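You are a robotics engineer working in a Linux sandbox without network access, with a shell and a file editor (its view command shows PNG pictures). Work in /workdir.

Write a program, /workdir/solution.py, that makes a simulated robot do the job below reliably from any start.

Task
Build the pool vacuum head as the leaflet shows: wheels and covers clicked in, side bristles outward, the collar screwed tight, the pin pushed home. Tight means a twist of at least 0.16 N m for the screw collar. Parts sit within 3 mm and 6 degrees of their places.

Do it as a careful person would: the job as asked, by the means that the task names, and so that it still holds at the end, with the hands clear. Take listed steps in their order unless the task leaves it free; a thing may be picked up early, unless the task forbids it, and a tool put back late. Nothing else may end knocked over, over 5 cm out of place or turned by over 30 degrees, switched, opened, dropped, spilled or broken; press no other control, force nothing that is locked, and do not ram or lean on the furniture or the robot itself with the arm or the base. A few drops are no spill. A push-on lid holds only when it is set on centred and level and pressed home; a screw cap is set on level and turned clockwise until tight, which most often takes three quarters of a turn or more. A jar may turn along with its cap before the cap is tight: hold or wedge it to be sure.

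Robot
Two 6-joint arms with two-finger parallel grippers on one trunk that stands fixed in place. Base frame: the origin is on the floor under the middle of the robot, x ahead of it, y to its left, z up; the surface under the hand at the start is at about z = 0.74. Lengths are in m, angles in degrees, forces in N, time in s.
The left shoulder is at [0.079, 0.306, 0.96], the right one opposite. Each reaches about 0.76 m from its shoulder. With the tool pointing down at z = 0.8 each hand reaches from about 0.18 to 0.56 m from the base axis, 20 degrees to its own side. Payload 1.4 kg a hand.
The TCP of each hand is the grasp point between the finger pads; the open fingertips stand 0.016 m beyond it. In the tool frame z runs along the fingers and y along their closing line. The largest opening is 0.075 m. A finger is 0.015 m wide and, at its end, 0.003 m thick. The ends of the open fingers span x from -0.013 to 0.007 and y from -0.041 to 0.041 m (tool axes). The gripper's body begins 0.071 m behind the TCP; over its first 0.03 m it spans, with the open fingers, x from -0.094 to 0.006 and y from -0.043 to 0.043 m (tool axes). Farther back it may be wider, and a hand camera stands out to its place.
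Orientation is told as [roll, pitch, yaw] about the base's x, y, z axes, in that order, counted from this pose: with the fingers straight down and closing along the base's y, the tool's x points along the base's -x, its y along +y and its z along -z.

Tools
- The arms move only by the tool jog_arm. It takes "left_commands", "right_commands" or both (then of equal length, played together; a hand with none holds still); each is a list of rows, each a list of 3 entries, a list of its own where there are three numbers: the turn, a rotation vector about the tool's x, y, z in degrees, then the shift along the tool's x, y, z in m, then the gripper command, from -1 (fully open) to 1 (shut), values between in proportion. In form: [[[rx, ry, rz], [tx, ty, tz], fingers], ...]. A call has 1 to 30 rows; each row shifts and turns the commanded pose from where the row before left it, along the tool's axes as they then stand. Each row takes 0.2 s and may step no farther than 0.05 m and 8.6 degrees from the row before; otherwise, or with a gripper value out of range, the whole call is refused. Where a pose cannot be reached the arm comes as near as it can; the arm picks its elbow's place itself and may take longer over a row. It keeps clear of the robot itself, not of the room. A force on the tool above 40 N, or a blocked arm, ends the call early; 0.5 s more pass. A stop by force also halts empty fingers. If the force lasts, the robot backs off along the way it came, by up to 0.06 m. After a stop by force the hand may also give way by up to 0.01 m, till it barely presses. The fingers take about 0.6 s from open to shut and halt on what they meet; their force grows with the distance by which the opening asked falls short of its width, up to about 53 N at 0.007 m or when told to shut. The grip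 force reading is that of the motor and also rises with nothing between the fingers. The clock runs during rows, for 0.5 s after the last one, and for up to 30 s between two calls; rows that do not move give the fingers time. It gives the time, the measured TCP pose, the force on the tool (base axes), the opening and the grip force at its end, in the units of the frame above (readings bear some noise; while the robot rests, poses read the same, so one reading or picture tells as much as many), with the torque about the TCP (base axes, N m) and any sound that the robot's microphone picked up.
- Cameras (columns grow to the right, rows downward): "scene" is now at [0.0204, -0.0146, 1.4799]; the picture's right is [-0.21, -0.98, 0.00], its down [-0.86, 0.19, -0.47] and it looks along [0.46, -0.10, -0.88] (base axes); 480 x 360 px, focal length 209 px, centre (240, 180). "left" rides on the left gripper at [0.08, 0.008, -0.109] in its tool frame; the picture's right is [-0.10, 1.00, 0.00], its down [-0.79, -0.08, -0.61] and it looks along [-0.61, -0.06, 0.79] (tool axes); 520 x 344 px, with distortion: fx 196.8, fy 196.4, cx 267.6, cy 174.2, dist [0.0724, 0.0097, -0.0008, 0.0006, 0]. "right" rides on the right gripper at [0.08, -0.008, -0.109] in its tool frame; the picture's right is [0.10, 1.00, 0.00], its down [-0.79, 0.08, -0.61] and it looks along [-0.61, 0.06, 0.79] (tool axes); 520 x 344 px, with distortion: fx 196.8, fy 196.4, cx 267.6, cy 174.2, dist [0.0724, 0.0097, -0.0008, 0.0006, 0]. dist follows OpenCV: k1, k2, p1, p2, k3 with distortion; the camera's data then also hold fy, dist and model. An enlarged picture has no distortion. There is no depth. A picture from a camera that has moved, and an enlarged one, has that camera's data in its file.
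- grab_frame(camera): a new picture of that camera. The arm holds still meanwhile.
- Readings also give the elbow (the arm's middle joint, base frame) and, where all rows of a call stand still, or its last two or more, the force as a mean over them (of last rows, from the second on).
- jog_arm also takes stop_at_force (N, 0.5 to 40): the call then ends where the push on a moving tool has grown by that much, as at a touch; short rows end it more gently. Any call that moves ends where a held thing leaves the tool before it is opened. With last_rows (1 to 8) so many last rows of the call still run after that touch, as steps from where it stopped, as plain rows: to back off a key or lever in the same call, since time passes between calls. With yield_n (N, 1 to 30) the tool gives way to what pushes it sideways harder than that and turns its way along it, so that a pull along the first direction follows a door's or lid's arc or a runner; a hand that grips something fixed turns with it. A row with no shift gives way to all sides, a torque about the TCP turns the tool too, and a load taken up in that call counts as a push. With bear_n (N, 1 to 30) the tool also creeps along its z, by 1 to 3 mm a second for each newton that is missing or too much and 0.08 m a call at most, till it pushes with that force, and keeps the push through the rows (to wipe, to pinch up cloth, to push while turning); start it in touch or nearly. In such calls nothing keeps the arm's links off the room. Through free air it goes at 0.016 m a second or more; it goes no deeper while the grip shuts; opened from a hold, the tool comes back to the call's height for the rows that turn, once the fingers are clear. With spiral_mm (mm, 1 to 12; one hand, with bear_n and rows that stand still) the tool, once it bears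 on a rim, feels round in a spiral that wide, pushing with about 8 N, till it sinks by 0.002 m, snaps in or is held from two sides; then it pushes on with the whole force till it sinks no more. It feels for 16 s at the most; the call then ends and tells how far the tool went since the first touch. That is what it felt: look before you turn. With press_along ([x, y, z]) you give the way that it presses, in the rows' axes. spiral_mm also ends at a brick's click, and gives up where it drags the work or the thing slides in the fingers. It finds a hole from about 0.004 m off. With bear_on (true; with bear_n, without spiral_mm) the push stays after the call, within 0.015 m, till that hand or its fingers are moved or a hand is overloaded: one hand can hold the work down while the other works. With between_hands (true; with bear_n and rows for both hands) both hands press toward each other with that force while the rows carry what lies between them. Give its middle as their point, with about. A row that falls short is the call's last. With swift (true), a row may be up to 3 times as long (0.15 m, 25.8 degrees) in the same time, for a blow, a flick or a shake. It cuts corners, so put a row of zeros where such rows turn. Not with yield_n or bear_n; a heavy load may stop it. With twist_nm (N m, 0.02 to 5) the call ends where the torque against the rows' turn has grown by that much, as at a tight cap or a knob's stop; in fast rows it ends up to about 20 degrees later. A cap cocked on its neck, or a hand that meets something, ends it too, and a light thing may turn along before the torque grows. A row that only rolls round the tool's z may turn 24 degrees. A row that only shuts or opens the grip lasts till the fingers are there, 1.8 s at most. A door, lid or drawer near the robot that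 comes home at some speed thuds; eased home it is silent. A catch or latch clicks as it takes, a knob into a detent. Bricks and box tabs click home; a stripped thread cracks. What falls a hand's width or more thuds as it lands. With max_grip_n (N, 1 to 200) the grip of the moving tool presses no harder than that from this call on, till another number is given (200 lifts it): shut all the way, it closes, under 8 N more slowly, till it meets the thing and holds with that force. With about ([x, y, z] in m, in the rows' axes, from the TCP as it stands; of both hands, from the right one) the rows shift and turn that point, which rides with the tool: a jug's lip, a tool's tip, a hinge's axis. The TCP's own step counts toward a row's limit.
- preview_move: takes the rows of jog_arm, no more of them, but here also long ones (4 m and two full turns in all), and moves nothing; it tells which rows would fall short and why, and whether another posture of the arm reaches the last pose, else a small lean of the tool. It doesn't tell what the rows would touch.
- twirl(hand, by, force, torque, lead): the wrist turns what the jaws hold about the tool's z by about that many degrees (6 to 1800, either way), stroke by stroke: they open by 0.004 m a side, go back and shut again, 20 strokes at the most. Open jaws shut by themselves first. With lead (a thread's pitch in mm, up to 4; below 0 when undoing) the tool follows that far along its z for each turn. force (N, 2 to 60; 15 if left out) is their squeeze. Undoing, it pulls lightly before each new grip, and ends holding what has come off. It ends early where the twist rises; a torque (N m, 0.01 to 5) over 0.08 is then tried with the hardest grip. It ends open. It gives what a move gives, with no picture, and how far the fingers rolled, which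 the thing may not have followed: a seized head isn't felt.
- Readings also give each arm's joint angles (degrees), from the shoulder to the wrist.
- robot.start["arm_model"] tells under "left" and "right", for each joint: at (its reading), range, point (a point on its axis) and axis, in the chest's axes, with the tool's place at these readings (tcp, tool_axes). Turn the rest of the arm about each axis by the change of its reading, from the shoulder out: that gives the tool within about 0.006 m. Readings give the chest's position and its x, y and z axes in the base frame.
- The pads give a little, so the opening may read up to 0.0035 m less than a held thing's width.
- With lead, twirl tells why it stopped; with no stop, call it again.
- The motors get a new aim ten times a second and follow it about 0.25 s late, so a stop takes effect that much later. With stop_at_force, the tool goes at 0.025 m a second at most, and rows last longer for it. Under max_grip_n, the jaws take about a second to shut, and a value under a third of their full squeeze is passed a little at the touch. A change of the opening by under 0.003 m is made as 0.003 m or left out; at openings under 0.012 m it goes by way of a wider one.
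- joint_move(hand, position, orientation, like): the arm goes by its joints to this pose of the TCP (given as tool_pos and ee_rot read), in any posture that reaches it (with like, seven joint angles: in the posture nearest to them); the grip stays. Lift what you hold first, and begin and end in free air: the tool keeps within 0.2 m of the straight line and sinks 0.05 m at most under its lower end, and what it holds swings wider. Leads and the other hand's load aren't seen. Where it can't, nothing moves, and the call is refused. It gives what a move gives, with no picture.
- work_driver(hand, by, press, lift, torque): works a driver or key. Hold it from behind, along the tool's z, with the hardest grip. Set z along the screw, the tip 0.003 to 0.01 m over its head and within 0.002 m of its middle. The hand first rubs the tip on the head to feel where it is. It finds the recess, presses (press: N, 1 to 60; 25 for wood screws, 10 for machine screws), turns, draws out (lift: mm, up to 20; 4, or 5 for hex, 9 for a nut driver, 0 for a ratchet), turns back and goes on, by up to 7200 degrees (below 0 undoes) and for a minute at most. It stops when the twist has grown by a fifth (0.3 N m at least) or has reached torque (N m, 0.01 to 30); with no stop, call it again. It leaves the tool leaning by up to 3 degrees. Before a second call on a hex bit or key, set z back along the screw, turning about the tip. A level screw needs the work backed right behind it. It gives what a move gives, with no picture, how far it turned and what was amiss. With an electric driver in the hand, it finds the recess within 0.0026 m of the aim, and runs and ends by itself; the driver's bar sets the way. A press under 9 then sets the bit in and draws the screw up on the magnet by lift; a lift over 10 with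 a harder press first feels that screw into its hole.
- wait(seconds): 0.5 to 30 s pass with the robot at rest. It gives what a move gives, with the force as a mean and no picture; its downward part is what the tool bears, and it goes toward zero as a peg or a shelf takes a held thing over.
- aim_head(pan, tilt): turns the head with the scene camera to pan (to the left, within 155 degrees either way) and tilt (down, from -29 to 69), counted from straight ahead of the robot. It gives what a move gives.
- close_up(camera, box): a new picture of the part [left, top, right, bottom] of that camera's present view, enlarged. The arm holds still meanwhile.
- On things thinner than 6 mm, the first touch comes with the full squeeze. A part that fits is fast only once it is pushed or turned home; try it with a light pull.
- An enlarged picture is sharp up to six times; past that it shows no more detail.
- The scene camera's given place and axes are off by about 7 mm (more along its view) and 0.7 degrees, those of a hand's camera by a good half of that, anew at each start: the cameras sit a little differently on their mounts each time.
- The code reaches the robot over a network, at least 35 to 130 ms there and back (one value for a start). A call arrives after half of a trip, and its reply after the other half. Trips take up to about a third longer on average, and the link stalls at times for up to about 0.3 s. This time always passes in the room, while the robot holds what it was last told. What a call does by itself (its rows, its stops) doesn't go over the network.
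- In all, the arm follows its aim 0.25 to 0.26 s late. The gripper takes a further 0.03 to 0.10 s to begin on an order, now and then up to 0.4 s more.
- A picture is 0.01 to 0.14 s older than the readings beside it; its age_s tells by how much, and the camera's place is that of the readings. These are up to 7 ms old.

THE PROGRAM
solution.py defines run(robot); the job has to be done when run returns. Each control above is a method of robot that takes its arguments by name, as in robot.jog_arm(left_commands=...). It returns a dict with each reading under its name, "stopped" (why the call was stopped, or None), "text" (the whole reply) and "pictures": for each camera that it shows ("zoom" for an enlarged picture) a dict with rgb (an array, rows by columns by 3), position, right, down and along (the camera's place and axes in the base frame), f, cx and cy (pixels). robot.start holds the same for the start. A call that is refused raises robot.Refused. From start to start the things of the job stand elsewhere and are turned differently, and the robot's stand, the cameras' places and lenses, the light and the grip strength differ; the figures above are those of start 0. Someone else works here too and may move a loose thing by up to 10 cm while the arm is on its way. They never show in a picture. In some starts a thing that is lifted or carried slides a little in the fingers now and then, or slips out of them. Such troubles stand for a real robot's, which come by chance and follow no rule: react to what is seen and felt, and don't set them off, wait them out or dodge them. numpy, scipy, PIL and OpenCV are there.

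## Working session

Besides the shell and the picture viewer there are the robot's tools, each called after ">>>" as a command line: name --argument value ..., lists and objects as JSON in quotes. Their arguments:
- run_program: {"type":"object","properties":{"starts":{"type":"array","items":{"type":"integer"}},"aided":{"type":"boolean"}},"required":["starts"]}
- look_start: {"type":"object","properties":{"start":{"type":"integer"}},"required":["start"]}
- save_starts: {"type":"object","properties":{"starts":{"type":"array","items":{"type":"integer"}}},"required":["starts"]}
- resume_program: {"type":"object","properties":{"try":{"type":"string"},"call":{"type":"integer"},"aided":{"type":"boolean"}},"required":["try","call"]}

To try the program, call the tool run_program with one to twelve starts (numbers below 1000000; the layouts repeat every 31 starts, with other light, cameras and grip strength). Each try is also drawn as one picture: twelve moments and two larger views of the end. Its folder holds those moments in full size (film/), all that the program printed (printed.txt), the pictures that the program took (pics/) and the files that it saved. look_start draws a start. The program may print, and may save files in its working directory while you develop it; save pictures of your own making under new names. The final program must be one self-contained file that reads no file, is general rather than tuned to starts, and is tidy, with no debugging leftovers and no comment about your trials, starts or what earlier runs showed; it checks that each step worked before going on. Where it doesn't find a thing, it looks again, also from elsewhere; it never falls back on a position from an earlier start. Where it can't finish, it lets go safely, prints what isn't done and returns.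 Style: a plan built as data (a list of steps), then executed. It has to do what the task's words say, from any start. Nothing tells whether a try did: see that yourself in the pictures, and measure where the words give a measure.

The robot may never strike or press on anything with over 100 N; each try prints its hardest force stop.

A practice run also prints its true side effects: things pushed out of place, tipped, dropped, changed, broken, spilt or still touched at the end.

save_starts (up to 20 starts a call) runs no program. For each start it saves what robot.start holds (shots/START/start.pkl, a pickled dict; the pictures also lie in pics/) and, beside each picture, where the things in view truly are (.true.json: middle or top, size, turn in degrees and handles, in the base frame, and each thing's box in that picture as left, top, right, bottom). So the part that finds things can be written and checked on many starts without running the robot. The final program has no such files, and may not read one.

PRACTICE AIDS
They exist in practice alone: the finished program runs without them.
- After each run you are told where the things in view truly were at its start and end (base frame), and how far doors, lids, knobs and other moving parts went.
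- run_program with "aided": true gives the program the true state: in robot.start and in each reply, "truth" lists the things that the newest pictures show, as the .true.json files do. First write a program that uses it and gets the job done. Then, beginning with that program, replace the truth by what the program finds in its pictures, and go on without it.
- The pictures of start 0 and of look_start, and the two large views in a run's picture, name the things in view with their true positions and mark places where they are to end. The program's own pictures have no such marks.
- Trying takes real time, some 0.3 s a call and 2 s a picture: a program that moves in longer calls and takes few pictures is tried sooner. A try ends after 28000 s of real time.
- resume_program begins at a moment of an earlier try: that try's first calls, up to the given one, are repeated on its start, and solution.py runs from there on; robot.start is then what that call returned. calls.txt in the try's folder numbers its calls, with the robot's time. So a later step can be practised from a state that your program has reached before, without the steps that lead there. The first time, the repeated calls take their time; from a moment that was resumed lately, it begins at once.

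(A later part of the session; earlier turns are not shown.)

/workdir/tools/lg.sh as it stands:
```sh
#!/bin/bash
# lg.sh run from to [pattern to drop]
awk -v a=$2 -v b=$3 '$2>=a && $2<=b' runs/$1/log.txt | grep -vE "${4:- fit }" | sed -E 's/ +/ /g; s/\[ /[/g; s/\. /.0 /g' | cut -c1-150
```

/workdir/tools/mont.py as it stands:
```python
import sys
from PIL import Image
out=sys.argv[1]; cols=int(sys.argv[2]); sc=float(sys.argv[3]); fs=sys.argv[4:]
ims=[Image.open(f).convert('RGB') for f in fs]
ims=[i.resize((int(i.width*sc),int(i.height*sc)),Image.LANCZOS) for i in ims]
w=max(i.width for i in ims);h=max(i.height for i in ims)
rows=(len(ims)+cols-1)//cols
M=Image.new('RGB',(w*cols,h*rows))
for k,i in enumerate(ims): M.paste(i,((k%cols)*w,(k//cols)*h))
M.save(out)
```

```bash
cd /workdir; for s in 20 22 24 26 27 28 30 191 21 23 29; do echo "== $s"; grep -E "TROUBLE|STOPPED|PIN |pinch|pushed|squeeze|pull|tamp" runs/028_start$s/log.txt | grep -v "out of reach" | sed -E 's/ +/ /g' | cut -c1-130; done
```

```text
== 20
 192 427 TROUBLE Lost('the wheel is not where it was') 
1031 1777 STOPPED stopped in row 5 (right hand): the torque grew by the amount asked; the commanded pose is now the measured one |
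1050 1817 STOPPED stopped in row 6 (right hand): the torque grew by the amount asked; the commanded pose is now the measured one |
1070 1859 STOPPED stopped in row 4 (right hand): the torque grew by the amount asked; the commanded pose is now the measured one |
1099 1926 STOPPED stopped in row 6 (right hand): the torque grew by the amount asked; the commanded pose is now the measured one |
1119 1970 STOPPED stopped in row 12 (right hand): the torque grew by the amount asked; the commanded pose is now the measured one 
1156 2066 STOPPED stopped in row 5 (right hand): the torque grew by the amount asked; the commanded pose is now the measured one |
1176 2111 STOPPED stopped in row 4 (right hand): the torque grew by the amount asked; the commanded pose is now the measured one |
1324 2333 PIN 4.2 0.7
1336 2352 pinch [ 0.3 0.1 -0.3 0.5 0. -0.1] w 15.5
1338 2356 pushed 4.2142213902004295 [-0.3 4.9 0.3 -0.2 0.4 -0.5] w 15.5
1347 2368 PIN 0.9 0.9
== 22
 900 1516 STOPPED stopped in row 6 (right hand): the torque grew by the amount asked; the commanded pose is now the measured one |
 920 1556 STOPPED stopped in row 5 (right hand): the torque grew by the amount asked; the commanded pose is now the measured one |
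 965 1684 STOPPED stopped in row 30 (right hand): the torque grew by the amount asked; the commanded pose is now the measured one 
1089 1873 PIN 5.2 1.1
1099 1890 pinch [ 1.1 0.7 0.6 -0. -0.1 0.3] w 15.6
1101 1894 pushed 5.152691520697233 [ 1. 5.2 1.2 -0.3 0.3 -0.7] w 15.6
1110 1906 PIN 1.3 3.3
== 24
 171 359 TROUBLE Lost('the wheel is not where it was') 
 274 551 TROUBLE Lost('the wheel is not where it was') 
 321 673 TROUBLE Lost('the wheel is not where it was') 
1488 2848 STOPPED stopped in row 8 (right hand): the torque grew by the amount asked; the commanded pose is now the measured one |
1501 2872 TROUBLE Lost('the fork is not where it was') 
1641 3074 PIN 3.1 0.8
1653 3094 pinch [-0.8 0.1 -0.4 0.7 0.7 -0. ] w 15.5
1655 3097 pushed 3.096096020510843 [-0.1 3.8 0.4 -0.2 0.4 -0.6] w 15.5
1664 3109 PIN 1.3 0.8
== 26
 861 1382 STOPPED stopped in row 5 (left hand): the torque grew by the amount asked; the commanded pose is now the measured one | 
 922 1545 STOPPED stopped in row 4 (left hand): the torque grew by the amount asked; the commanded pose is now the measured one | 
 957 1636 STOPPED stopped in row 4 (left hand): the torque grew by the amount asked; the commanded pose is now the measured one | 
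 977 1685 STOPPED stopped in row 30 (left hand): the torque grew by the amount asked; the commanded pose is now the measured one |
1117 1899 PIN 6.1 -0.3
1128 1916 pinch [-1.2 -0. -0.8 -0.4 -0.4 0.2] w 15.7
1130 1920 pushed 6.096902481495124 [-1. 6.7 -0. -0.5 0.5 -0. ] w 15.7
1139 1932 PIN 1.5 1.0
== 27
 580 1033 TROUBLE Trouble('the cover has turned too far in the fingers') 
 695 1236 pull right [ 702. -355.6 746.6] [ 719.1 -332.2 765.8] [-53.6 -45. -0. ] [-8. 73.7 47.9 19.1 86.2 88.6]
 788 1404 TROUBLE Trouble('the brush has turned too far in the fingers') 
1016 1799 STOPPED stopped in row 28 (right hand): the torque grew by the amount asked; the commanded pose is now the measured one 
1087 1987 STOPPED stopped in row 28 (right hand): the torque grew by the amount asked; the commanded pose is now the measured one 
1118 2068 STOPPED stopped in row 24 (right hand): the torque grew by the amount asked; the commanded pose is now the measured one 
1260 2284 PIN 6.2 0.5
1273 2306 pinch [-0.2 0.3 0.5 0.6 0.4 -0.1] w 15.3
1275 2310 pushed 6.177316422490437 [-0.4 7.6 1.3 0. 0.2 -0.3] w 15.3
1284 2321 PIN 1.1 1.2
== 28
 890 1531 STOPPED stopped in row 5 (right hand): the torque grew by the amount asked; the commanded pose is now the measured one |
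 910 1571 STOPPED stopped in row 5 (right hand): the torque grew by the amount asked; the commanded pose is now the measured one |
 930 1610 STOPPED stopped in row 5 (right hand): the torque grew by the amount asked; the commanded pose is now the measured one |
 973 1721 STOPPED stopped in row 5 (right hand): the torque grew by the amount asked; the commanded pose is now the measured one |
 985 1739 STOPPED stopped in row 8 (right hand): the torque grew by the amount asked; the commanded pose is now the measured one |
 997 1759 STOPPED stopped in row 14 (right hand): the torque grew by the amount asked; the commanded pose is now the measured one 
1123 1937 PIN 7.7 -0.1
1134 1954 pinch [ 0.2 -0.5 -0.4 0.2 -0.1 -0.2] w 15.5
1136 1957 pushed 7.709245938856242 [-0.7 8.1 0.5 -0.6 0.2 -0.4] w 15.5
1145 1969 PIN 1.4 -1.3
== 30
 475 824 pull left [701.3 342.6 747.9] [727.3 344.4 766.1] [-69.8 -4.6 -0. ] [ 1.3 77.5 49.3 6.9 92.1 -86.8]
1048 1854 STOPPED stopped in row 28 (right hand): the torque grew by the amount asked; the commanded pose is now the measured one 
1059 1874 STOPPED stopped in row 9 (right hand): the torque grew by the amount asked; the commanded pose is now the measured one |
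1197 2070 PIN 0.9 0.5
== 191
 876 1421 STOPPED stopped in row 4 (right hand): the torque grew by the amount asked; the commanded pose is now the measured one |
 896 1463 STOPPED stopped in row 7 (right hand): the torque grew by the amount asked; the commanded pose is now the measured one |
 916 1506 STOPPED stopped in row 6 (right hand): the torque grew by the amount asked; the commanded pose is now the measured one |
 927 1522 STOPPED stopped in row 6 (right hand): the torque grew by the amount asked; the commanded pose is now the measured one |
 939 1539 STOPPED stopped in row 4 (right hand): the torque grew by the amount asked; the commanded pose is now the measured one |
 959 1584 STOPPED stopped in row 17 (right hand): the torque grew by the amount asked; the commanded pose is now the measured one 
 970 1602 STOPPED stopped in row 9 (right hand): the torque grew by the amount asked; the commanded pose is now the measured one |
1000 1674 STOPPED stopped in row 8 (right hand): the torque grew by the amount asked; the commanded pose is now the measured one |
1011 1690 STOPPED stopped in row 6 (right hand): the torque grew by the amount asked; the commanded pose is now the measured one |
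1041 1758 STOPPED stopped in row 7 (right hand): the torque grew by the amount asked; the commanded pose is now the measured one |
1052 1774 STOPPED stopped in row 7 (right hand): the torque grew by the amount asked; the commanded pose is now the measured one |
1072 1815 STOPPED stopped in row 5 (right hand): the torque grew by the amount asked; the commanded pose is now the measured one |
1187 1992 PIN 5.2 0.9
1201 2013 pinch [ 0.7 -0.9 -0.6 0.2 -0.2 0.2] w 15.6
1203 2017 pushed 5.213171826626918 [ 0.4 4.3 0.5 -0.9 0.1 -0.6] w 15.6
1212 2028 PIN 1.9 0.0
1232 2066 squeeze at [ 1.3 0.2 1.7 0.5 -0.1 0.1] [-0.5 -0.2 -0.3]
1233 2072 squeeze 10 w 54.0 13.6
1234 2074 squeeze 25 w 53.8 22.0
1244 2091 PIN 0.8 0.8
== 21
 152 276 tamp 15 [-2.5 2. 17.4] [-2.9 0.3 -9.4]
 153 278 STOPPED stopped in row 6 (left hand): the arm was blocked (hand on something outside); the commanded pose is now the meas
 394 638 STOPPED stopped in row 7 (left hand): the held thing left the tool; the commanded pose is now the measured one | time: 63
 395 639 TROUBLE Halted('stopped in row 7 (left hand): the held thing left the tool; the commanded pose is now the measured one') 
== 23
== 29
```

```bash
cd /workdir; cat /tmp/st1.py | head -40; cat /tmp/pv2.py
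```

```text
from lib2 import *
import re
st=pickle.load(open('../shots/0/start.pkl','rb'))
ch=Chain(st['arm_model']['left'],np.array(st['chest position']))
rows=[]
for d in sorted(glob.glob('../runs/02[14567]_start*')):
    if not os.path.exists(d+'/log.txt'): continue
    L=open(d+'/log.txt').read().split('\n'); kind=None; cur=None
    for l in L:
        m=re.search(r' take (\w+) (\w+) ([\d.]+|inf) .* w ([\d.]+)',l)
        if m: kind,side,cost,w=m.groups()
        m=re.search(r'(\d+) place True \[(.*)\] q \[(.*)\]',l)
        if m:
            q=np.array(m.group(3).split(),float); T=ch.fk(q*DEG)
            el=np.degrees(np.arcsin(-(T[:3,:3]@unit(FINGERTIPS-EYE))[2])); lean=np.degrees(np.arccos(-T[2,2]))
            cur=dict(run=d[8:],t=int(m.group(1)),kind=kind,el=el,lean=lean,q=q,bl=0,tr=[],w=float(w),ins=0,cost=float(cost)); rows.append(cur)
        elif cur is not None:
            if 'BLOCKED' in l: cur['bl']+=1
            if 'INSIST' in l: cur['ins']+=1
            if 'TROUBLE' in l: cur['tr'].append(l.split('TROUBLE')[1][:60]); cur=None
            elif ' take ' in l or 'STEP' in l: cur=None
pickle.dump(rows,open('/tmp/rows.pkl','wb'))
for k in KINDS:
    R=[r for r in rows if r['kind']==k]
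    if not R: continue
    print(k,len(R))
    for lo,hi in ((-20,12),(12,18),(18,25),(25,35),(35,50),(50,65),(65,91)):
        S=[r for r in R if lo<=r['el']<hi]
        if S: print('   el %d-%d n %d blocked %.2f insist %.2f troubles %d'%(lo,hi,len(S),np.mean([r['bl'] for r in S]),np.mean([r['ins'] for r in S]),sum(bool(r['tr']) for r in S)))
for r in rows:
    if r['bl']>=3 or r['tr']: print(r['run'],r['t'],r['kind'],'el %.0f lean %.0f w %.0f'%(r['el'],r['lean'],r['w']*1e3),r['q'].round(),r['bl'],r['tr'])
from lib2 import *
ims=[]; out=[]
def sight(kind,T,pic,others,deck):
    inward=np.array(kind.inward); R=deck[:3,:3]
    info=belief(0.4+3*abs(inward),3+9*abs(inward),R)
    starts=[moved(T,np.r_[-R@inward*d*MM,R@inward*a*DEG]) for d in np.arange(0,kind.proud,4) for a in (0,-15,15,-30,30,45)]
    starts.sort(key=lambda S:-likeness(kind.shape,kind.tone,S,pic,others,3).sum(0).max())
    F=[measure(kind.shape,S,[pic],info,others) for S in starts[:6]]
    guided=max(F,key=lambda f:rating(kind,*f,pic,others))
    free=measure(kind.shape,guided[0],[pic],belief(6,6),others)
    return guided,free
for run in sorted(glob.glob('../runs/02[67]_start*'))+sorted(glob.glob('../runs/024_start*')):
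    D=pickle.load(open(run+'/data.pkl','rb')); F=[f for f in D['fits'] if f['stage']=='seated' and f['name']=='pin']
    for f in F[:5]:
        p=unpic(f); deck=f['deck']; others=[(hand_shape(f['w']),f['tool']),(DECK.shape,deck),(FORK.shape,deck@FORK.seats[0]),(SWIVEL.shape,deck@SWIVEL.seats[0]),(COLLAR.shape,deck@COLLAR.seats[0])]
        t=time.time(); g,fr=sight(PIN,f['extra'],p,others,deck)
        o=lambda T: offset(inv(deck)@f['extra'],inv(deck)@T)/U
        print(run[8:],f['n'],'old',o(f['T'])[[1,4]].round(1),'%.2f'%f['q'],'new',o(g[0]).round(1),'%.2f %.2f r %.2f'%(g[1],fr[1],rating(PIN,*g,p,others)),'%.1fs'%(time.time()-t))
        if run[8:11]!='024':
            u=p.project(f['extra'][:3,3]); s=4.5/(p.scale(f['extra'][:3,3])*MM)
            im=cv2.warpAffine(p.rgb,np.float32([[s,0,100-s*u[0]],[0,s,100-s*u[1]]]),(200,200),flags=cv2.INTER_CUBIC)
            for P in visible(PIN.shape,g[0],p,others,4)[1]: cv2.circle(im,tuple(np.round(((P-u)*s+[100,100])*16).astype(int)),8,(0,0,255),-1,cv2.LINE_AA,4)
            cv2.putText(im,run[17:]+' %d'%f['n'],(3,14),0,.5,(0,255,0),1); ims.append(im)
sheet(ims,7)
```

```bash
cd /workdir; tools/lg.sh 028_start24 0 1200 'calib|trim|standing|GATE|press|held|grip|fit [0-9]+ fingers|place' | head -70; echo; tools/lg.sh 028_start24 2848 2960 'trim' | head -20; echo; tools/lg.sh 028_start20 400 500 'trim|standing' | head;  echo; tools/lg.sh 028_start27 1005 1040 'trim'; echo; tools/lg.sh 028_start27 1375 1410 'trim'
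```

```text
 2 7 KEYS {"left joints allow a turn about the tool's z of": '[120.0, -120.0]'}
 4 14 KEYS {"right joints allow a turn about the tool's z of": '[120.0, -120.0]'}
 14 14 overview 0.53 None
 14 14 missing ['brush']
 18 47 KEYS {'right_mean force': '[-4.87, -2.4, -2.55]', 'left_mean force': '[0.05, 0.43, 0.33]'}
 102 223 sweep [0.7 -0.3 0.8] []
 102 223 STATE 00
 102 223 STEP 1 fit the wheel no.0 1 real 320 cpu 38
 108 248 fit 25 inspect wheel [1.63, 0.56] [352.3 338.0 760.3]
 108 248 take wheel left 4.0 at [352.3 338.0 760.3] w 0.0141 q [-9.6 25.9 120.0 30.8 88.2 20.8]
 110 251 fit 26 inspect wheel [1.34, 0.54] [352.0 337.6 759.8]
 112 254 fit 27 inspect wheel [1.4, 0.62] [352.5 338.0 758.6]
 130 290 fit 30 inspect wheel [1.85, 0.61] [302.3 71.8 760.5]
 130 290 take wheel right 0.0 at [302.3 71.8 760.5] w 0.0141 q [51.1 52.3 73.2 56.5 88.5 53.4]
 132 293 fit 31 inspect wheel [1.61, 0.61] [302.8 72.2 760.0 ]
 134 295 fit 32 inspect wheel [1.4, 0.62] [302.9 72.3 759.8]
 162 331 HEARD snap
 162 333 KEYS {'heard': 'snap'}
 165 338 STATE 01
 165 338 STEP 2 fit the wheel no.0 2 real 505 cpu 49
 171 359 fit 44 inspect wheel [-0.52, 0.03] [639.2 408.3 757.0 ]
 171 359 TROUBLE Lost('the wheel is not where it was') 
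 184 370 overview 0.53 [-0.1 -0.2 -0.4 -0.0 -0.0 0.0 ]
 189 404 fit 45 inspect wheel [1.59, 0.56] [546.5 150.2 754.7]
 189 404 take wheel left 9.0 at [546.5 150.2 754.7] w 0.0141 q [8.7 45.8 130.0 -57.0 78.0 80.8]
 191 408 fit 46 inspect wheel [1.08, 0.47] [545.2 148.2 754.6]
 193 410 fit 47 inspect wheel [1.26, 0.54] [551.6 145.7 754.1]
 219 463 fit 50 inspect wheel [1.72, 0.61] [290.8 85.5 760.1]
 219 463 take wheel right 1.1 at [290.8 85.5 760.1] w 0.0141 q [52.4 54.4 69.8 57.6 88.4 54.5]
 221 466 fit 51 inspect wheel [1.55, 0.62] [289.8 86.3 759.5]
 223 469 fit 52 inspect wheel [1.51, 0.64] [290.0 86.1 759.8]
 255 511 HEARD snap
 259 519 STATE 02
 259 519 STEP 3 fit the wheel no.0 3 real 814 cpu 86
 266 542 fit 66 inspect wheel [0.77, 0.23] [685.2 253.2 761.8]
 270 546 fit 67 inspect wheel [1.43, 0.53] [688.2 251.6 761.3]
 274 551 fit 68 inspect wheel [0.74, 0.22] [685.9 250.1 760.5]
 274 551 TROUBLE Lost('the wheel is not where it was') 
 288 564 overview 0.53 [-0.3 0.6 -0.3 -0.1 0.1 0.1]
 293 596 sweep [0.7 -0.3 0.8] ['wheel']
 296 603 sweep [0.6 -0.2 0.7] ['wheel']
 299 611 sweep [0.6 -0.4 0.7] ['wheel', 'brush']
 302 618 sweep [0.4 -0.5 0.7] ['wheel', 'brush']
 305 624 sweep [0.4 -0.3 0.7] ['wheel']
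 308 634 sweep [0.6 -0.0 0.7] ['wheel']
 313 655 sweep [0.6 0.2 0.7] []
 317 668 fit 69 inspect wheel [0.67, 0.22] [690.4 250.3 757.8]
 321 673 fit 70 inspect wheel [0.64, 0.23] [690.3 251.9 758.1]
 321 673 TROUBLE Lost('the wheel is not where it was') 
 335 686 overview 0.53 [0.0 0.0 0.1 -0.0 0.0 -0.0 ]
 340 722 sweep [0.7 -0.3 0.8] ['wheel']
 343 728 sweep [0.6 -0.2 0.7] ['wheel']
 346 737 sweep [0.6 -0.4 0.7] ['wheel', 'brush']
 349 743 sweep [0.4 -0.5 0.7] ['wheel', 'brush']
 352 749 sweep [0.4 -0.3 0.7] ['wheel']
 355 759 sweep [0.6 -0.0 0.7] ['wheel']
 360 779 sweep [0.6 0.2 0.7] ['wheel']
 363 786 sweep [0.6 0.4 0.7] ['wheel']
 366 792 sweep [0.4 0.5 0.7] ['wheel']
 369 798 sweep [0.4 0.2 0.7] ['wheel']
 372 805 sweep [0.3 -0.0 0.7] ['wheel']
 376 818 suspects [(1.35, [491.0, 111.0, 779.0]), (1.15, [424.0, 111.0, 779.0]), (0.67, [430.0, -262.0, 760.0]), (0.7, [616.0, -55.0, 757.0]), (0.42, 
 390 851 fit 71 fallen wheel 0.15 [489.1 112.3 756.7]
 390 851 fit 72 fallen wheel 0.15 [489.1 112.3 756.7]
 390 851 fit 73 fallen wheel 0.15 [489.1 112.3 756.7]
 403 881 fit 74 fallen wheel 0.2 [416.1 111.7 758.1]
 403 881 fit 75 fallen wheel 0.2 [416.1 111.7 758.1]
 403 881 fit 76 fallen wheel 0.2 [416.1 111.7 758.1]
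 406 896 suspects [(0.29, [390.0, -180.0, 760.0]), (0.33, [386.0, 48.0, 760.0]), (1.15, [463.0, -17.0, 777.0]), (0.44, [392.0, 112.0, 776.0]), (0.2, [
 420 930 fit 77 fallen wheel 0.34 [457.9 -24.1 783.6]

1488 2848 KEYS {'stopped in row 8 (right hand)': 'the torque grew by the amount asked; the commanded pose is now the measured one'}
1488 2848 STOPPED stopped in row 8 (right hand): the torque grew by the amount asked; the commanded pose is now the measured one | time: 2848.4 left_t
1490 2851 resists [0.0 0.0 -0.1 0.1 0.0 0.3] [0.02, 0.05, 0.55]
1490 2851 stroke 10 True w 54.4 [-1.8 3.0 -0.6 -0.5 0.5 -86.2] [0.02, 0.05, 0.55] [-1.8 -1.4 0.7]
1495 2860 fit 402 seated collar 0.53 [453.3 -21.5 790.9]
1495 2860 SEATED collar 0.53 0.53 [-0.4 -0.0 -0.2 -0.1 -0.2 -0.0 ] [-0.4 -0.1 -0.2] 
1495 2860 deck moved [0.6 -0.9 0.2 -0.1 0.2 -0.2]
1496 2863 STATE 18
1496 2863 STEP 19 fit the fork real 5081 cpu 435
1501 2872 fit 403 inspect fork [0.06, 0.25] [630.0 -200.2 802.3]
1501 2872 TROUBLE Lost('the fork is not where it was') 
1514 2882 overview 0.51 [-1.3 0.7 0.2 -0.1 -0.3 0.2]
1518 2902 fit 404 inspect fork [1.56, 0.54] [595.1 -230.5 799.7]
1522 2909 fit 405 inspect fork [1.42, 0.5] [597.2 -226.7 800.4]
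1522 2909 take fork right 1.8 at [597.2 -226.7 800.4] w 0.028 q [3.5 48.5 69.9 36.0 76.9 -21.4]
1524 2912 fit 406 inspect fork [1.21, 0.45] [597.8 -228.8 800.6]
1526 2914 fit 407 inspect fork [1.08, 0.46] [596.8 -229.3 801.8]
1529 2920 grip 26.9 28.0 53.3
1531 2922 fit 408 held fork 0.47 [599.3 -228.8 827.7]
1531 2922 held 0.47 [-0.8 0.5 0.2 -0.6 -0.1 0.6] w 27.1

 181 401 fit 45 held wheel 0.54 [262.8 -0.0 779.6]
 192 427 fit 46 inspect wheel [-0.22, 0.06] [256.3 2.7 760.0 ]
 192 427 TROUBLE Lost('the wheel is not where it was') 
 206 440 overview 0.54 [-0.2 0.1 1.3 0.1 -0.2 0.0 ]
 209 464 sweep [0.6 -0.3 0.7] []
 213 472 fit 47 inspect wheel [1.96, 0.62] [265.5 -71.5 760.5]
 213 472 take wheel right 0.3 at [265.5 -71.5 760.5] w 0.0141 q [38.5 39.3 102.4 49.9 80.9 31.7]
 215 475 fit 48 inspect wheel [1.66, 0.59] [266.1 -71.4 760.0 ]
 217 478 fit 49 inspect wheel [1.4, 0.51] [265.8 -70.9 760.0 ]
 219 481 grip 13.100000000000001 14.1 53.7

 567 1010 fit 191 inspect cover [2.5, 0.69] [541.0 -458.4 748.3]
 567 1010 take cover right 2.6 at [541.0 -458.4 748.3] w 0.0368 q [-21.6 63.7 56.0 56.2 67.7 -81.6]
 569 1014 fit 192 inspect cover [2.54, 0.72] [541.3 -458.0 748.5]
 571 1016 fit 193 inspect cover [2.34, 0.67] [540.9 -457.6 748.5]
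 572 1018 grip 36.0 36.8 34.0
 574 1021 fit 194 held cover 0.68 [541.8 -458.2 773.4]
 574 1021 held 0.68 [-0.0 0.0 0.0 0.3 0.0 -0.1] w 36.0
 574 1021 place True [480.4 40.5 784.1] q [36.4 67.6 43.5 55.2 70.8 -50.7]
 580 1033 fit 196 held cover 0.64 [478.6 40.5 818.5]
 580 1033 held 0.64 [-0.2 -0.2 -1.5 0.8 -4.0 0.2] w 36.0
 580 1033 standing 50.4 [-2.8 -2.6] [3.2 0.5 -0.3]
 580 1033 TROUBLE Trouble('the cover has turned too far in the fingers') 
 581 1037 place False [312.0 -0.6 761.8] q [48.2 37.4 106.6 22.7 75.8 -39.3]

 775 1382 fit 251 inspect brush [2.37, 0.77] [369.5 -360.1 753.4]
 775 1382 take brush right 3.7 at [369.5 -360.1 753.4] w 0.057 q [-5.2 21.3 135.7 5.6 111.6 53.6]
 777 1386 fit 252 inspect brush [2.24, 0.69] [369.5 -359.6 753.2]
 779 1388 fit 253 inspect brush [1.84, 0.58] [369.0 -359.4 753.5]
 781 1393 grip 56.800000000000004 57.0 47.3
 783 1395 fit 254 held brush 0.72 [365.0 -358.6 777.4]
 783 1395 held 0.72 [0.6 -0.4 -1.2 -0.5 0.6 -0.6] w 56.8
 783 1395 place True [442.4 131.1 780.8] q [43.9 68.2 45.1 42.7 65.4 -39.7]
 788 1404 fit 256 held brush 0.71 [442.7 134.9 827.2]
 788 1404 held 0.71 [-0.6 0.4 1.4 -0.2 -11.8 -0.1] w 56.8
 788 1404 standing 59.5 [-0.5 3.3] [12.0 -0.4 -0.0 ]
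 788 1404 TROUBLE Trouble('the brush has turned too far in the fingers') 
 789 1408 place False [312.1 154.8 766.1] q [59.0 60.4 61.7 40.1 77.1 -26.8]
```

```bash
cd /workdir; tools/lg.sh 028_start24 930 1500 'calib|trim|standing|GATE|press|held|grip|fit [0-9]+ fingers|place' | head -40; python tools/mont.py tmp/m.png 3 0.9 runs/028_start24/ov/0{44,66,67,68,69,70}_* 
```

```text
 420 930 fit 77 fallen wheel 0.34 [457.9 -24.1 783.6]
 420 930 fit 78 fallen wheel 0.34 [457.9 -24.1 783.6]
 420 930 fit 79 fallen wheel 0.34 [457.9 -24.1 783.6]
 426 959 suspects [(0.59, [416.0, -433.0, 761.0]), (0.66, [407.0, -198.0, 759.0]), (0.47, [524.0, -85.0, 759.0]), (0.38, [546.0, -148.0, 757.0]), (0.7
 429 967 suspects [(0.44, [411.0, -219.0, 758.0]), (0.58, [448.0, -404.0, 758.0]), (-0.34, [721.0, -398.0, 761.0]), (-0.34, [511.0, -513.0, 760.0]), (
 432 975 suspects [(0.67, [726.0, -382.0, 760.0]), (0.62, [261.0, -455.0, 761.0]), (-0.12, [275.0, -583.0, 761.0]), (-0.13, [275.0, -583.0, 761.0]), (
 435 983 suspects [(0.59, [391.0, -241.0, 760.0]), (0.38, [375.0, -128.0, 760.0]), (0.67, [509.0, -194.0, 758.0]), (1.01, [674.0, -267.0, 759.0]), (0.
 448 1008 fit 80 fallen wheel -0.07 [500.9 -387.4 758.8]
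 448 1008 fit 81 fallen wheel -0.07 [500.9 -387.4 758.8]
 448 1008 fit 82 fallen wheel -0.07 [500.9 -387.4 758.8]
 460 1028 fit 83 fallen wheel -0.05 [679.9 -270.4 752.3]
 460 1028 fit 84 fallen wheel -0.05 [679.9 -270.4 752.3]
 460 1028 fit 85 fallen wheel -0.05 [679.9 -270.4 752.3]
 463 1042 suspects [(0.99, [687.0, 253.0, 757.0]), (0.39, [562.0, 416.0, 758.0]), (0.42, [523.0, 92.0, 761.0]), (0.76, [495.0, 94.0, 779.0]), (0.48, [
 477 1075 fit 86 fallen wheel 1.51 [689.3 250.7 758.6]
 477 1075 fit 87 fallen wheel 1.51 [689.3 250.7 758.6]
 477 1075 fit 88 fallen wheel 1.51 [689.3 250.7 758.6]
 481 1111 fit 89 inspect wheel [1.41, 0.56] [685.6 249.9 759.6]
 481 1111 take wheel left 9.5 at [685.6 249.9 759.6] w 0.04 q [6.4 63.6 61.9 10.7 92.6 7.9]
 483 1114 fit 90 inspect wheel [1.3, 0.53] [685.9 249.8 759.8]
 485 1116 fit 91 inspect wheel [1.41, 0.65] [686.6 249.7 760.0 ]
 503 1148 fit 94 inspect wheel [2.02, 0.63] [566.2 334.3 760.8]
 503 1148 take wheel left 0.0 at [566.2 334.3 760.8] w 0.0141 q [1.7 59.9 58.3 57.8 87.7 -85.9]
 505 1151 fit 95 inspect wheel [1.67, 0.58] [566.4 334.0 761.3]
 507 1154 fit 96 inspect wheel [1.53, 0.59] [567.1 333.5 760.9]
 531 1188 INSIST
 547 1209 INSIST
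 561 1226 HEARD snap
 564 1233 STATE 03
 564 1233 STEP 4 fit the wheel no.0 4 real 1893 cpu 308
 568 1241 fit 118 inspect wheel [1.62, 0.64] [610.3 289.2 757.7]
 568 1241 take wheel left 14.4 at [610.3 289.2 757.7] w 0.04 q [-6.0 63.9 58.1 37.0 72.6 41.7]
 570 1245 fit 119 inspect wheel [1.44, 0.57] [606.8 289.9 757.4]
 572 1247 fit 120 inspect wheel [1.09, 0.53] [606.7 289.9 757.0 ]
 597 1292 fit 123 inspect wheel [1.67, 0.6] [296.1 322.7 756.1]
 597 1292 take wheel left 3.8 at [296.1 322.7 756.1] w 0.0141 q [27.0 49.2 112.0 53.6 134.3 47.8]
 599 1295 fit 124 inspect wheel [1.42, 0.58] [296.4 322.0 755.9]
 601 1297 fit 125 inspect wheel [0.69, 0.33] [298.6 327.5 757.2]
 611 1312 deck 0.50 [-2.9 -1.2 -0.0 0.1 0.3 -0.4]
 633 1340 HEARD snap
```

View /workdir/tmp/m.png

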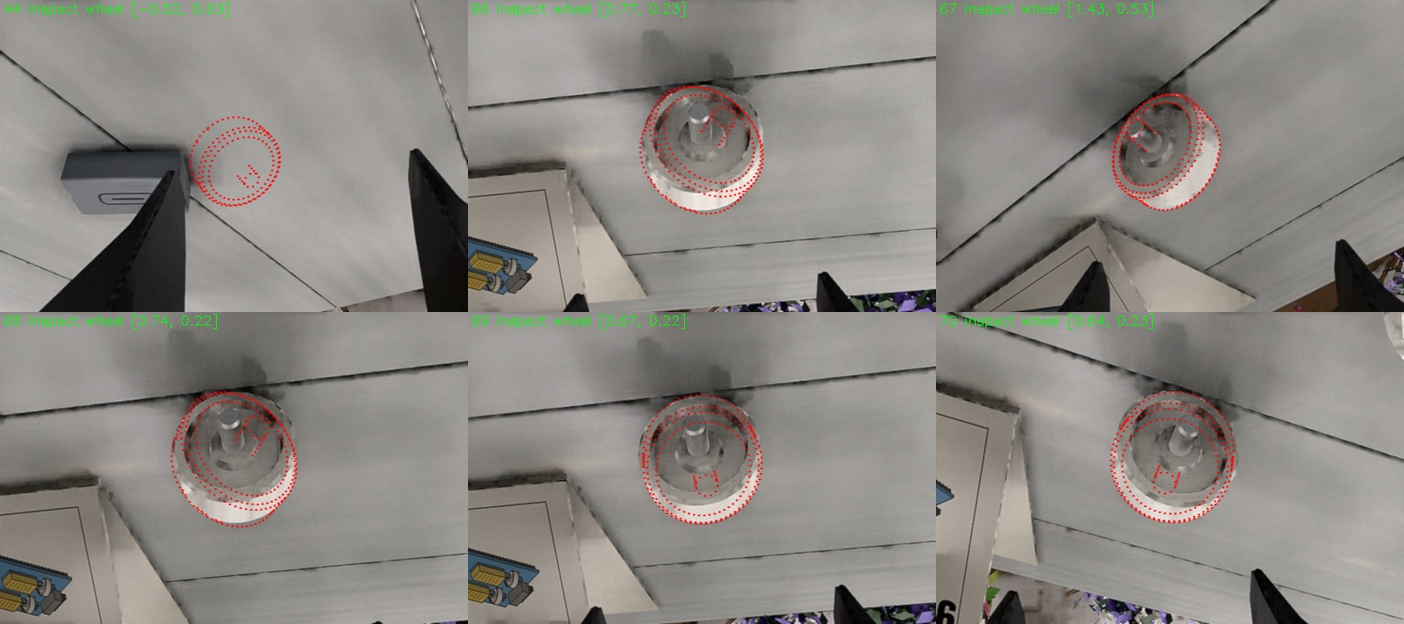

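```bash
cd /workdir; cat src/c_vision.py
```

```text
# ---------------------------------------------------------------- pictures

def ramp(v, lo, hi):
    return np.clip((v - lo) / (hi - lo), 0, 1)


def given_pose(shot):
    axes = np.array([shot['right'], shot['down'], shot['along']]).T
    return pose(shot['position'], Rotation.from_matrix(axes).as_matrix())


class Picture:
    """A picture without distortion, taken from pose T, of things about `distance` away."""

    def __init__(self, shot, T, distance):
        self.rgb, self.f, self.T, self.distance = shot['rgb'], shot['f'], T, distance
        self.centre = np.array([shot['cx'], shot['cy']]) - 0.5
        self.size = np.array(self.rgb.shape[1::-1])
        self.image = cv2.GaussianBlur(self.rgb.astype(np.float32), (0, 0), 0.7)
        self.maps = {}

    def pixels(self, C):
        return C[..., :2] / np.maximum(C[..., 2:], 1e-3) * self.f + self.centre

    def project(self, P):
        return self.pixels(apply(inv(self.T), P))

    def rays(self, u):
        return np.concatenate([(u - self.centre) / self.f, np.ones_like(u[..., :1])], -1) @ self.T[:3, :3].T

    def on_plane(self, u, point, normal=UP):
        rays = self.rays(u)
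        return self.T[:3, 3] + rays * (np.dot(point - self.T[:3, 3], normal) / (rays @ normal))[..., None]

    def ground(self, z):
        """For every pixel, the point at that height which it shows; far away where it looks over it."""
        rays = self.rays(np.dstack(np.meshgrid(*(np.arange(n, dtype=float) for n in self.size))))
        return self.T[:3, 3] + rays * ((z - self.T[2, 3]) / np.minimum(rays[..., 2:], -0.01))

    def scale(self, point):
        """Pixels to the metre at that point."""
        return self.f / max(0.08, self.T[:3, 2] @ (point - self.T[:3, 3]))

    def grain(self):
        """Two maps that tell the direction of edges: cosine and sine of twice its angle, faded where there is none."""
        if 'grain' not in self.maps:
            soft = cv2.GaussianBlur(np.sqrt(self.image + 4) * 16, (0, 0), 0.9)
            gx, gy = cv2.Sobel(soft, -1, 1, 0) / 8, cv2.Sobel(soft, -1, 0, 1) / 8
            xx, yy, xy = (gx * gx).sum(2), (gy * gy).sum(2), (gx * gy).sum(2)
            self.maps['grain'] = (xx - yy) / (xx + yy + 30), 2 * xy / (xx + yy + 30)
        return self.maps['grain']

    def tone(self, name):
        """How well each pixel has the named colour (0 to 1), taking the table around it as a neutral grey."""
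        if name not in self.maps:
            if 'relative' not in self.maps:
                small = cv2.resize(self.rgb, None, fx=0.125, fy=0.125, interpolation=cv2.INTER_AREA)
                plain = (np.ptp(small, axis=2) < 0.22 * small.max(2)) & (small.max(2) > 70)
                small[~plain] = np.median(small[plain], 0) if plain.any() else 150
                ground = cv2.medianBlur(small, min(99, int(0.008 * self.f / self.distance) * 2 + 1))
                ground = cv2.resize(cv2.blur(ground.astype(np.float32), (3, 3)), tuple(self.size))
                r, g, b = cv2.split(np.log(self.image + 10) - np.log(ground + 10))
                self.maps['relative'] = g, r - g, g - b
            self.maps[name] = TONES[name](*self.maps['relative']).astype(np.float32)
        return self.maps[name]

    def cover(self, shape, T):
        """The pixels that the shape's solids cover."""
        mask = np.zeros(self.rgb.shape[:2], np.uint8)
        for corners in shape.corners:
            u = np.clip(self.project(apply(T, corners)), -4000, 4000)
            cv2.fillConvexPoly(mask, cv2.convexHull(np.round(u * 16).astype(np.int32)), 1, shift=4)
        return mask


def neutral(red, yellow):
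    return ramp(np.hypot(red, yellow), 0.35, 0.2)


def deck_blue(light, red, yellow):
    return ramp(-red - yellow, 0.7, 1.0) * ramp(light, -1.5, -1.0)


TONES = {
    'blue': lambda light, red, yellow: ramp(-red - yellow, 0.35, 0.7),
    'navy': lambda light, red, yellow: ramp(-red - yellow, 0.35, 0.6) * (1 - deck_blue(light, red, yellow)),
    'yellow': lambda light, red, yellow: ramp(yellow - red, 0.3, 0.55) * ramp(red, 0.6, 0.45) * ramp(yellow, 0, 0.3),
    'orange': lambda light, red, yellow: ramp(red, 0.38, 0.55) * ramp(yellow - 0.5 * red, -0.1, 0.1),
    'red': lambda light, red, yellow: ramp(red, 0.5, 0.8) * ramp(yellow - 0.5 * red, 0.1, -0.1),
    'card': lambda light, red, yellow: ramp(red + yellow, 0.3, 0.5) * ramp(red, 0.6, 0.45) * ramp(yellow, 1.0, 0.8),
    'white': lambda light, red, yellow: ramp(light, 0.03, 0.25) * neutral(red, yellow),
    'grey': lambda light, red, yellow: ramp(-red - yellow, 0.025, 0.065) * neutral(red, yellow) * ramp(light, -1.4, -1),
    'dark': lambda light, red, yellow: (ramp(-light - 2 * yellow, 0.3, 0.7) * ramp(red, 0.5, 0.3)
                                        * (1 - deck_blue(light, red, yellow))),
}


def in_view(shape, T, P, pic, others):
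    """The indices of those of the shape's points P that the picture shows."""
    C = apply(inv(pic.T) @ T, P)
    u = pic.pixels(C)
    i = np.flatnonzero((C[:, 2] > 0.02) & (u > 3).all(1) & (u < pic.size - 4).all(1))
    for other, at in others:
        i = i[~other.hides(apply(inv(at) @ T, P[i]), apply(inv(at), pic.T[:3, 3]), 0.6 * MM)]
    return i[~shape.hides(P[i], apply(inv(T), pic.T[:3, 3]))]


def visible(shape, T, pic, others=(), gap=5):
    """Edge points of the shape at T that the picture shows, gap pixels apart: points, pixels and normals there."""
    P, tangent = shape.samples(apply(inv(T), pic.T[:3, 3]), gap / pic.scale(T[:3, 3]))
    i, M = in_view(shape, T, P, pic, others), inv(pic.T) @ T
    C = apply(M, P)
    u = pic.pixels(C)
    t = (pic.pixels(C[i] + 1e-4 * tangent[i] @ M[:3, :3].T) - u[i]) * C[i, 2:] / (1e-4 * pic.f)
    length = np.linalg.norm(t, axis=1)
    keep = length > 0.2
    return P[i[keep]], u[i[keep]], t[keep, ::-1] * [-1, 1] / length[keep, None]


def read(image, u):
    return image[tuple(np.clip(np.round(u).astype(int), 0, np.array(image.shape[1::-1]) - 1).T[::-1])]


def window_sum(image, u, weights, reach):
    """For every shift within reach, the weighted sum of the image at the shifted pixels u."""
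    if not len(u):
        return np.zeros((2 * reach + 1, 2 * reach + 1), np.float32)
    u = np.round(u).astype(int)
    lo, hi = u.min(0), u.max(0) + 1
    kernel = np.zeros((hi - lo)[::-1], np.float32)
    np.add.at(kernel, tuple((u - lo).T[::-1]), weights)
    patch = cv2.warpAffine(image, np.float32([[1, 0, reach - lo[0]], [0, 1, reach - lo[1]]]),
                           tuple(hi - lo + 2 * reach), flags=cv2.INTER_NEAREST)
    return cv2.matchTemplate(patch, kernel, cv2.TM_CCORR)


def likeness(shape, tone, T, pic, others=(), reach=0):
    """For every shift within reach: how well the shape's edges, and the colour step at its outline, suit the picture."""
    _, u, n = visible(shape, T, pic, others, 3)
    if len(u) < 8:
        return np.zeros((2, 2 * reach + 1, 2 * reach + 1))
    cos, sin = pic.grain()
    edges = (window_sum(cos, u, n[:, 0] ** 2 - n[:, 1] ** 2, reach) + window_sum(sin, u, 2 * n[:, 0] * n[:, 1], reach))
    mask = pic.cover(shape, T)
    inward = read(mask, u + 2 * n).astype(np.float32) - read(mask, u - 2 * n)
    colour = window_sum(pic.tone(tone), np.r_[u + 2 * n, u - 2 * n], np.r_[inward, -inward], reach)
    return np.array([edges / len(u), colour / max(8, abs(inward).sum())])


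def search(shape, tone, guesses, pic, others, reach, normal=UP):
    """Slides each guessed pose by up to reach (m) in the plane of that normal; gives (score, pose), best first."""
    found = []
    for T in guesses:
        pixels = int(np.ceil(reach * pic.scale(T[:3, 3])))
        fall = np.linspace(-1, 1, 2 * pixels + 1) ** 2
        score = likeness(shape, tone, T, pic, others, pixels).sum(0) - 0.04 * (fall + fall[:, None])
        shift = np.array(np.unravel_index(score.argmax(), score.shape)[::-1]) - pixels
        seen = visible(shape, T, pic, (), 12)[0]
        middle = apply(T, seen.mean(0)) if len(seen) else T[:3, 3]
        found.append((score.max(), shifted(T, pic.on_plane(pic.project(middle) + shift, middle, normal) - middle)))
    return sorted(found, key=lambda f: -f[0])


def search_views(kind, point, pics, others, reach):
    """The poses, within reach of the point and above the table, that suit several pictures best at once."""
    places, found = point + grid(*[np.linspace(-reach, reach, 25)] * 3), []
    shifts = [pic.project(places) - pic.project(point) for pic in pics]
    for R in kind.tumbles():
        scores = -50 * np.maximum(0, kind.lying(R, 0, 0, -3 * MM)[2, 3] - places[:, 2])
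        for pic, shift in zip(pics, shifts):
            pixels = int(abs(shift).max()) + 1
            image = likeness(kind.shape, kind.tone, pose(point, R), pic, others, pixels).sum(0)
            scores += read(cv2.blur(cv2.dilate(image, np.ones((3, 3))), (3, 3)), shift + pixels)
        found.append((scores.max(), pose(places[scores.argmax()], R)))
    return [T for _, T in sorted(found, key=lambda f: -f[0])]


def edge_marks(image, u, n, reach):
    """The strongest steps of colour along the normals n: their offsets in pixels and their strengths."""
    along = np.arange(-reach - 2, reach + 3, dtype=np.float32)
    steps = []
    for side in (-1.5, 0, 1.5):
        xy = ((u + side * n[:, ::-1] * [1, -1])[:, None] + along[:, None] * n[:, None]).astype(np.float32)
        v = cv2.remap(image, xy, None, cv2.INTER_LINEAR, borderMode=cv2.BORDER_REPLICATE).reshape(*xy.shape[:2], -1)
        steps.append((v[:, 2:] - v[:, :-2]) * 4 / np.sqrt(v.mean(1, keepdims=True) + 4))
    m = np.linalg.norm(sum(steps) / 3, axis=2) - 0.5 * np.linalg.norm(steps[0] - steps[2], axis=2)
    a, b, c = m[:, :-2], m[:, 1:-1], m[:, 2:]
    peak = np.where((b > a) & (b >= c) & (b > 1.6), b, 0)
    place = along[2:-2] + np.clip(0.5 * (a - c) / np.minimum(a - 2 * b + c, -1e-6), -0.5, 0.5)
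    best = np.argsort(-peak * np.exp(-0.5 * (along[2:-2] / reach) ** 2), axis=1)[:, :4]
    return np.take_along_axis(place, best, 1), np.take_along_axis(peak, best, 1)


def choose_marks(residual, strength, sigma):
    """For each edge point the mark that suits it best: its residual and its weight."""
    weight = strength / (strength + 5) * np.exp(-0.5 * (residual / sigma) ** 2)
    best = weight.argmax(1)[:, None]
    return np.take_along_axis(residual, best, 1)[:, 0], np.take_along_axis(weight, best, 1)[:, 0]


def slopes(pic, T, P, n):
    """The pixels of the shape's points P, and how a shift and a turn of the shape move them along their normals."""
    arms = P @ T[:3, :3].T
    C = apply(inv(pic.T), arms + T[:3, 3])
    g = np.c_[n, -(n * C[:, :2]).sum(1) / C[:, 2]] * (pic.f / C[:, 2:]) @ pic.T[:3, :3].T
    return pic.pixels(C), np.c_[g, np.cross(arms, g)]


def belief(shift, turn, R=np.eye(3)):
    """The information matrix of a pose that is known to so many mm and degrees along and about the axes R."""
    A = np.kron(np.eye(2), R)
    return A @ np.diag(np.r_[np.ones(3) * shift * MM, np.ones(3) * turn * DEG] ** -2) @ A.T


class Outline:
    """The edges of a shape that some pictures show from about the pose T; with a tone, its silhouette in that tone."""

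    def __init__(self, shape, T, pics, others=(), tone=None, gap=5):
        self.views = []
        for pic in pics:
            P, u, n = visible(shape, T, pic, others, gap)
            if tone and len(P):
                mask = pic.cover(shape, T)
                outer = read(mask, u + 2 * n) != read(mask, u - 2 * n)
                P, n = P[outer], n[outer]
            if len(P):
                self.views.append((pic, pic.tone(tone) * 80 + 20 if tone else pic.image, P, n))

    def best(self, starts, info, step, margin, prior=None):
        """The best fit from these starts, and from hops of `step` mm as long as they better it by the margin."""
        best = (starts[0], -1.0)
        for _ in range(5):
            found = max((self.fit(T, info, (3, 1.5, 0.8), prior) for T in starts), key=lambda f: f[1])
            if found[1] < best[1] + margin:
                break
            best, starts = found, [shifted(found[0], d * step * MM) for d in np.r_[np.eye(3), -np.eye(3)]]
        return best

    def fit(self, T, info, reaches, prior=None):
        """Moves the shape till its edges lie on those of the pictures, which are sought within the reaches (mm)
        in turn. Gives the pose and how well it fits (0 to 1)."""
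        prior, quality = T if prior is None else prior, 0.0
        for reach in reaches if self.views else ():
            marks = []
            for pic, image, P, n in self.views:
                u, pixels = pic.project(apply(T, P)), max(2, round(reach * MM * pic.scale(apply(T, P.mean(0)))))
                marks.append((pic, P, u, n, pixels, *edge_marks(image, u, n, pixels)))
            for share in np.geomspace(0.6, 0.25, 5):
                H, b, weights = info.copy(), info @ offset(T, prior), []
                for pic, P, u, n, pixels, place, strength in marks:
                    now, J = slopes(pic, T, P, n)
                    sigma = max(0.7, share * pixels)
                    residual, weight = choose_marks(place - ((now - u) * n).sum(1)[:, None], strength, sigma)
                    k = weight / (2 * sigma) ** 2
                    H += (J.T * k) @ J
                    b += J.T @ (k * residual)
                    weights.append(weight)
                T = moved(T, np.linalg.solve(H, b))
            quality = np.concatenate(weights).sum() / max(30, sum(map(len, weights)))
        return T, float(quality)


def fit(shape, T, pics, info, others=(), reaches=(3, 1.2, 0.5), prior=None, tone=None):
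    """Fits the shape to the pictures, or to a tone in them; what it shows of itself is found anew halfway."""
    prior, half = T if prior is None else prior, (len(reaches) + 1) // 2
    for part in filter(None, (reaches[:half], reaches[half:])):
        T, quality = Outline(shape, T, pics, others, tone).fit(T, info, part, prior)
    return T, quality


def measure(shape, T, pics, info, others, prior=None):
    """Fits the shape to the pictures from about T, taking care not to settle on a neighbouring edge."""
    prior = T if prior is None else prior
    T = Outline(shape, T, pics, others).best([T], info, 2.5, 0.04, prior)[0]
    return fit(shape, T, pics, info, others, (1.2, 0.6), prior)


def measure_part(kind, T, pic, info, others, prior):
    """The same for a part. The fork's legs have their edges in like places when it is turned a little."""
    best = measure(kind.shape, T, [pic], info, others, prior)
    for R in spins('z', (-12, 12)) * (kind is FORK):
        found = measure(kind.shape, T @ pose(R=R), [pic], info, others, prior @ pose(R=R))
        best = found if found[1] > best[1] + 0.04 else best
    return best


def blobs(pic, kind, free, count):
    """The pixels in the free part of the picture at which patches of the kind's tone stand out most."""
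    size = (0.05 if kind is DECK else 0.008) * pic.f / pic.distance
    tone = pic.tone(kind.tone) + (0.7 * pic.tone('dark') if kind.tone == 'white' else 0)
    tone = cv2.medianBlur(tone, 5)
    if kind is not DECK:
        tone = cv2.morphologyEx(tone, cv2.MORPH_TOPHAT, np.ones((int(9 * size),) * 2))
    tone = cv2.GaussianBlur(tone * free, (0, 0), size)
    rows, columns = np.nonzero((tone > 0.1) & (tone == cv2.dilate(tone, np.ones((int(size * 2) * 2 + 1,) * 2))))
    peaks = []
    for u in np.c_[columns, rows][np.argsort(-tone[rows, columns])].astype(float):
        if len(peaks) < count and all(norm(u - other) > 2.5 * size for other in peaks):
            peaks.append(u)
    return peaks


def bristliness(T, pic, others):
    """How well a brush at T suits the picture in where it is navy or striped, and where plain."""
    total = 0.0
    for row, bristly in BRUSH_ROWS:
        u = pic.project(apply(T, row[in_view(BRUSH.shape, T, row, pic, others)]))
        if len(u) > 8:
            stripes = np.median(abs(np.diff(np.log(read(pic.image, u).mean(1) + 10))))
            seen = max(ramp(stripes, 0.06, 0.12), read(pic.tone('navy'), u).mean())
            total += len(u) / len(row) * (seen - 0.5 if bristly else -seen)
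    return total / 4


def one_sidedness(shape, T, pic, others):
    """Up to 1 where only the shape's edges of one direction are in the picture, as when it is laid along a seam."""
    _, u, n = visible(shape, T, pic, others, 3)
    cos, sin = pic.grain()
    shown = read(cos, u) * (n[:, 0] ** 2 - n[:, 1] ** 2) + read(sin, u) * 2 * n[:, 0] * n[:, 1]
    return ramp(eigvalsh((n.T * shown) @ n, n.T @ n + 1e-6 * np.eye(2))[0], 0.27, 0.08)


def rating(kind, T, quality, pic, others):
    """How plainly the picture shows the thing at T: by the fit, the edges, the outline's colour and the inside's."""
    edges, outline = likeness(kind.shape, kind.tone, T, pic, others).ravel()
    inside = cv2.mean(pic.tone(kind.tone), pic.cover(kind.shape, T))[0]
    return float(quality + edges + 0.5 * outline + 0.5 * inside - 0.6 * one_sidedness(kind.shape, T, pic, others)
                 + (kind is BRUSH and bristliness(T, pic, others)))


def match(kind, guesses, pic, others, reach, tries=3, info=belief((6, 6, 2), (1, 1, 10))):
    """The best poses of a thing that lies within reach of one of the guesses: (rating, pose), best first."""
    found = []
    for _, T in search(kind.shape, kind.tone, guesses, pic, others, reach)[:tries]:
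        T, quality = fit(kind.shape, T, [pic], info, others, (5, 3, 2))
        found.append((rating(kind, T, quality, pic, others), T))
    return sorted(found, key=lambda f: -f[0])


def share_seen(shape, T, pic, others):
    """The share of the shape's edges that neither other things nor the picture's border cut off."""
    eye = apply(inv(T), pic.T[:3, 3])
    points = shape.samples(eye, 4 / pic.scale(T[:3, 3]))[0]
    return len(visible(shape, T, pic, others, 4)[0]) / max(1, (~shape.hides(points, eye)).sum())


def mosaic(robot):
    """The scene camera's view of the table, enlarged piece by piece and matched in brightness."""
    robot.aim_head(pan=0, tilt=60)
    whole = robot.grab_frame(camera='scene')['pictures']['scene']['rgb'].astype(np.float32)
    height, width = whole.shape[0] // 4, whole.shape[1] // 4
    shots, tiles = [], []
    for top, left in grid(np.arange(2) * height + whole.shape[0] * 5 // 18, np.arange(4) * width).tolist():
        shots.append(robot.close_up(camera='scene', box=[left, top, left + width, top + height])['pictures']['zoom'])
        small = cv2.resize(shots[-1]['rgb'], (width, height), interpolation=cv2.INTER_AREA)
        gain = np.median((whole[top:top + height, left:left + width] + 5) / (small + 5.0), (0, 1))
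        tiles.append(np.clip(shots[-1]['rgb'] * gain, 0, 255).astype(np.uint8))
    shot = dict(shots[0], rgb=np.vstack([np.hstack(tiles[:4]), np.hstack(tiles[4:])]))
    return Picture(shot, given_pose(shot), (shot['position'][2] - TABLE) * 1.15)
```

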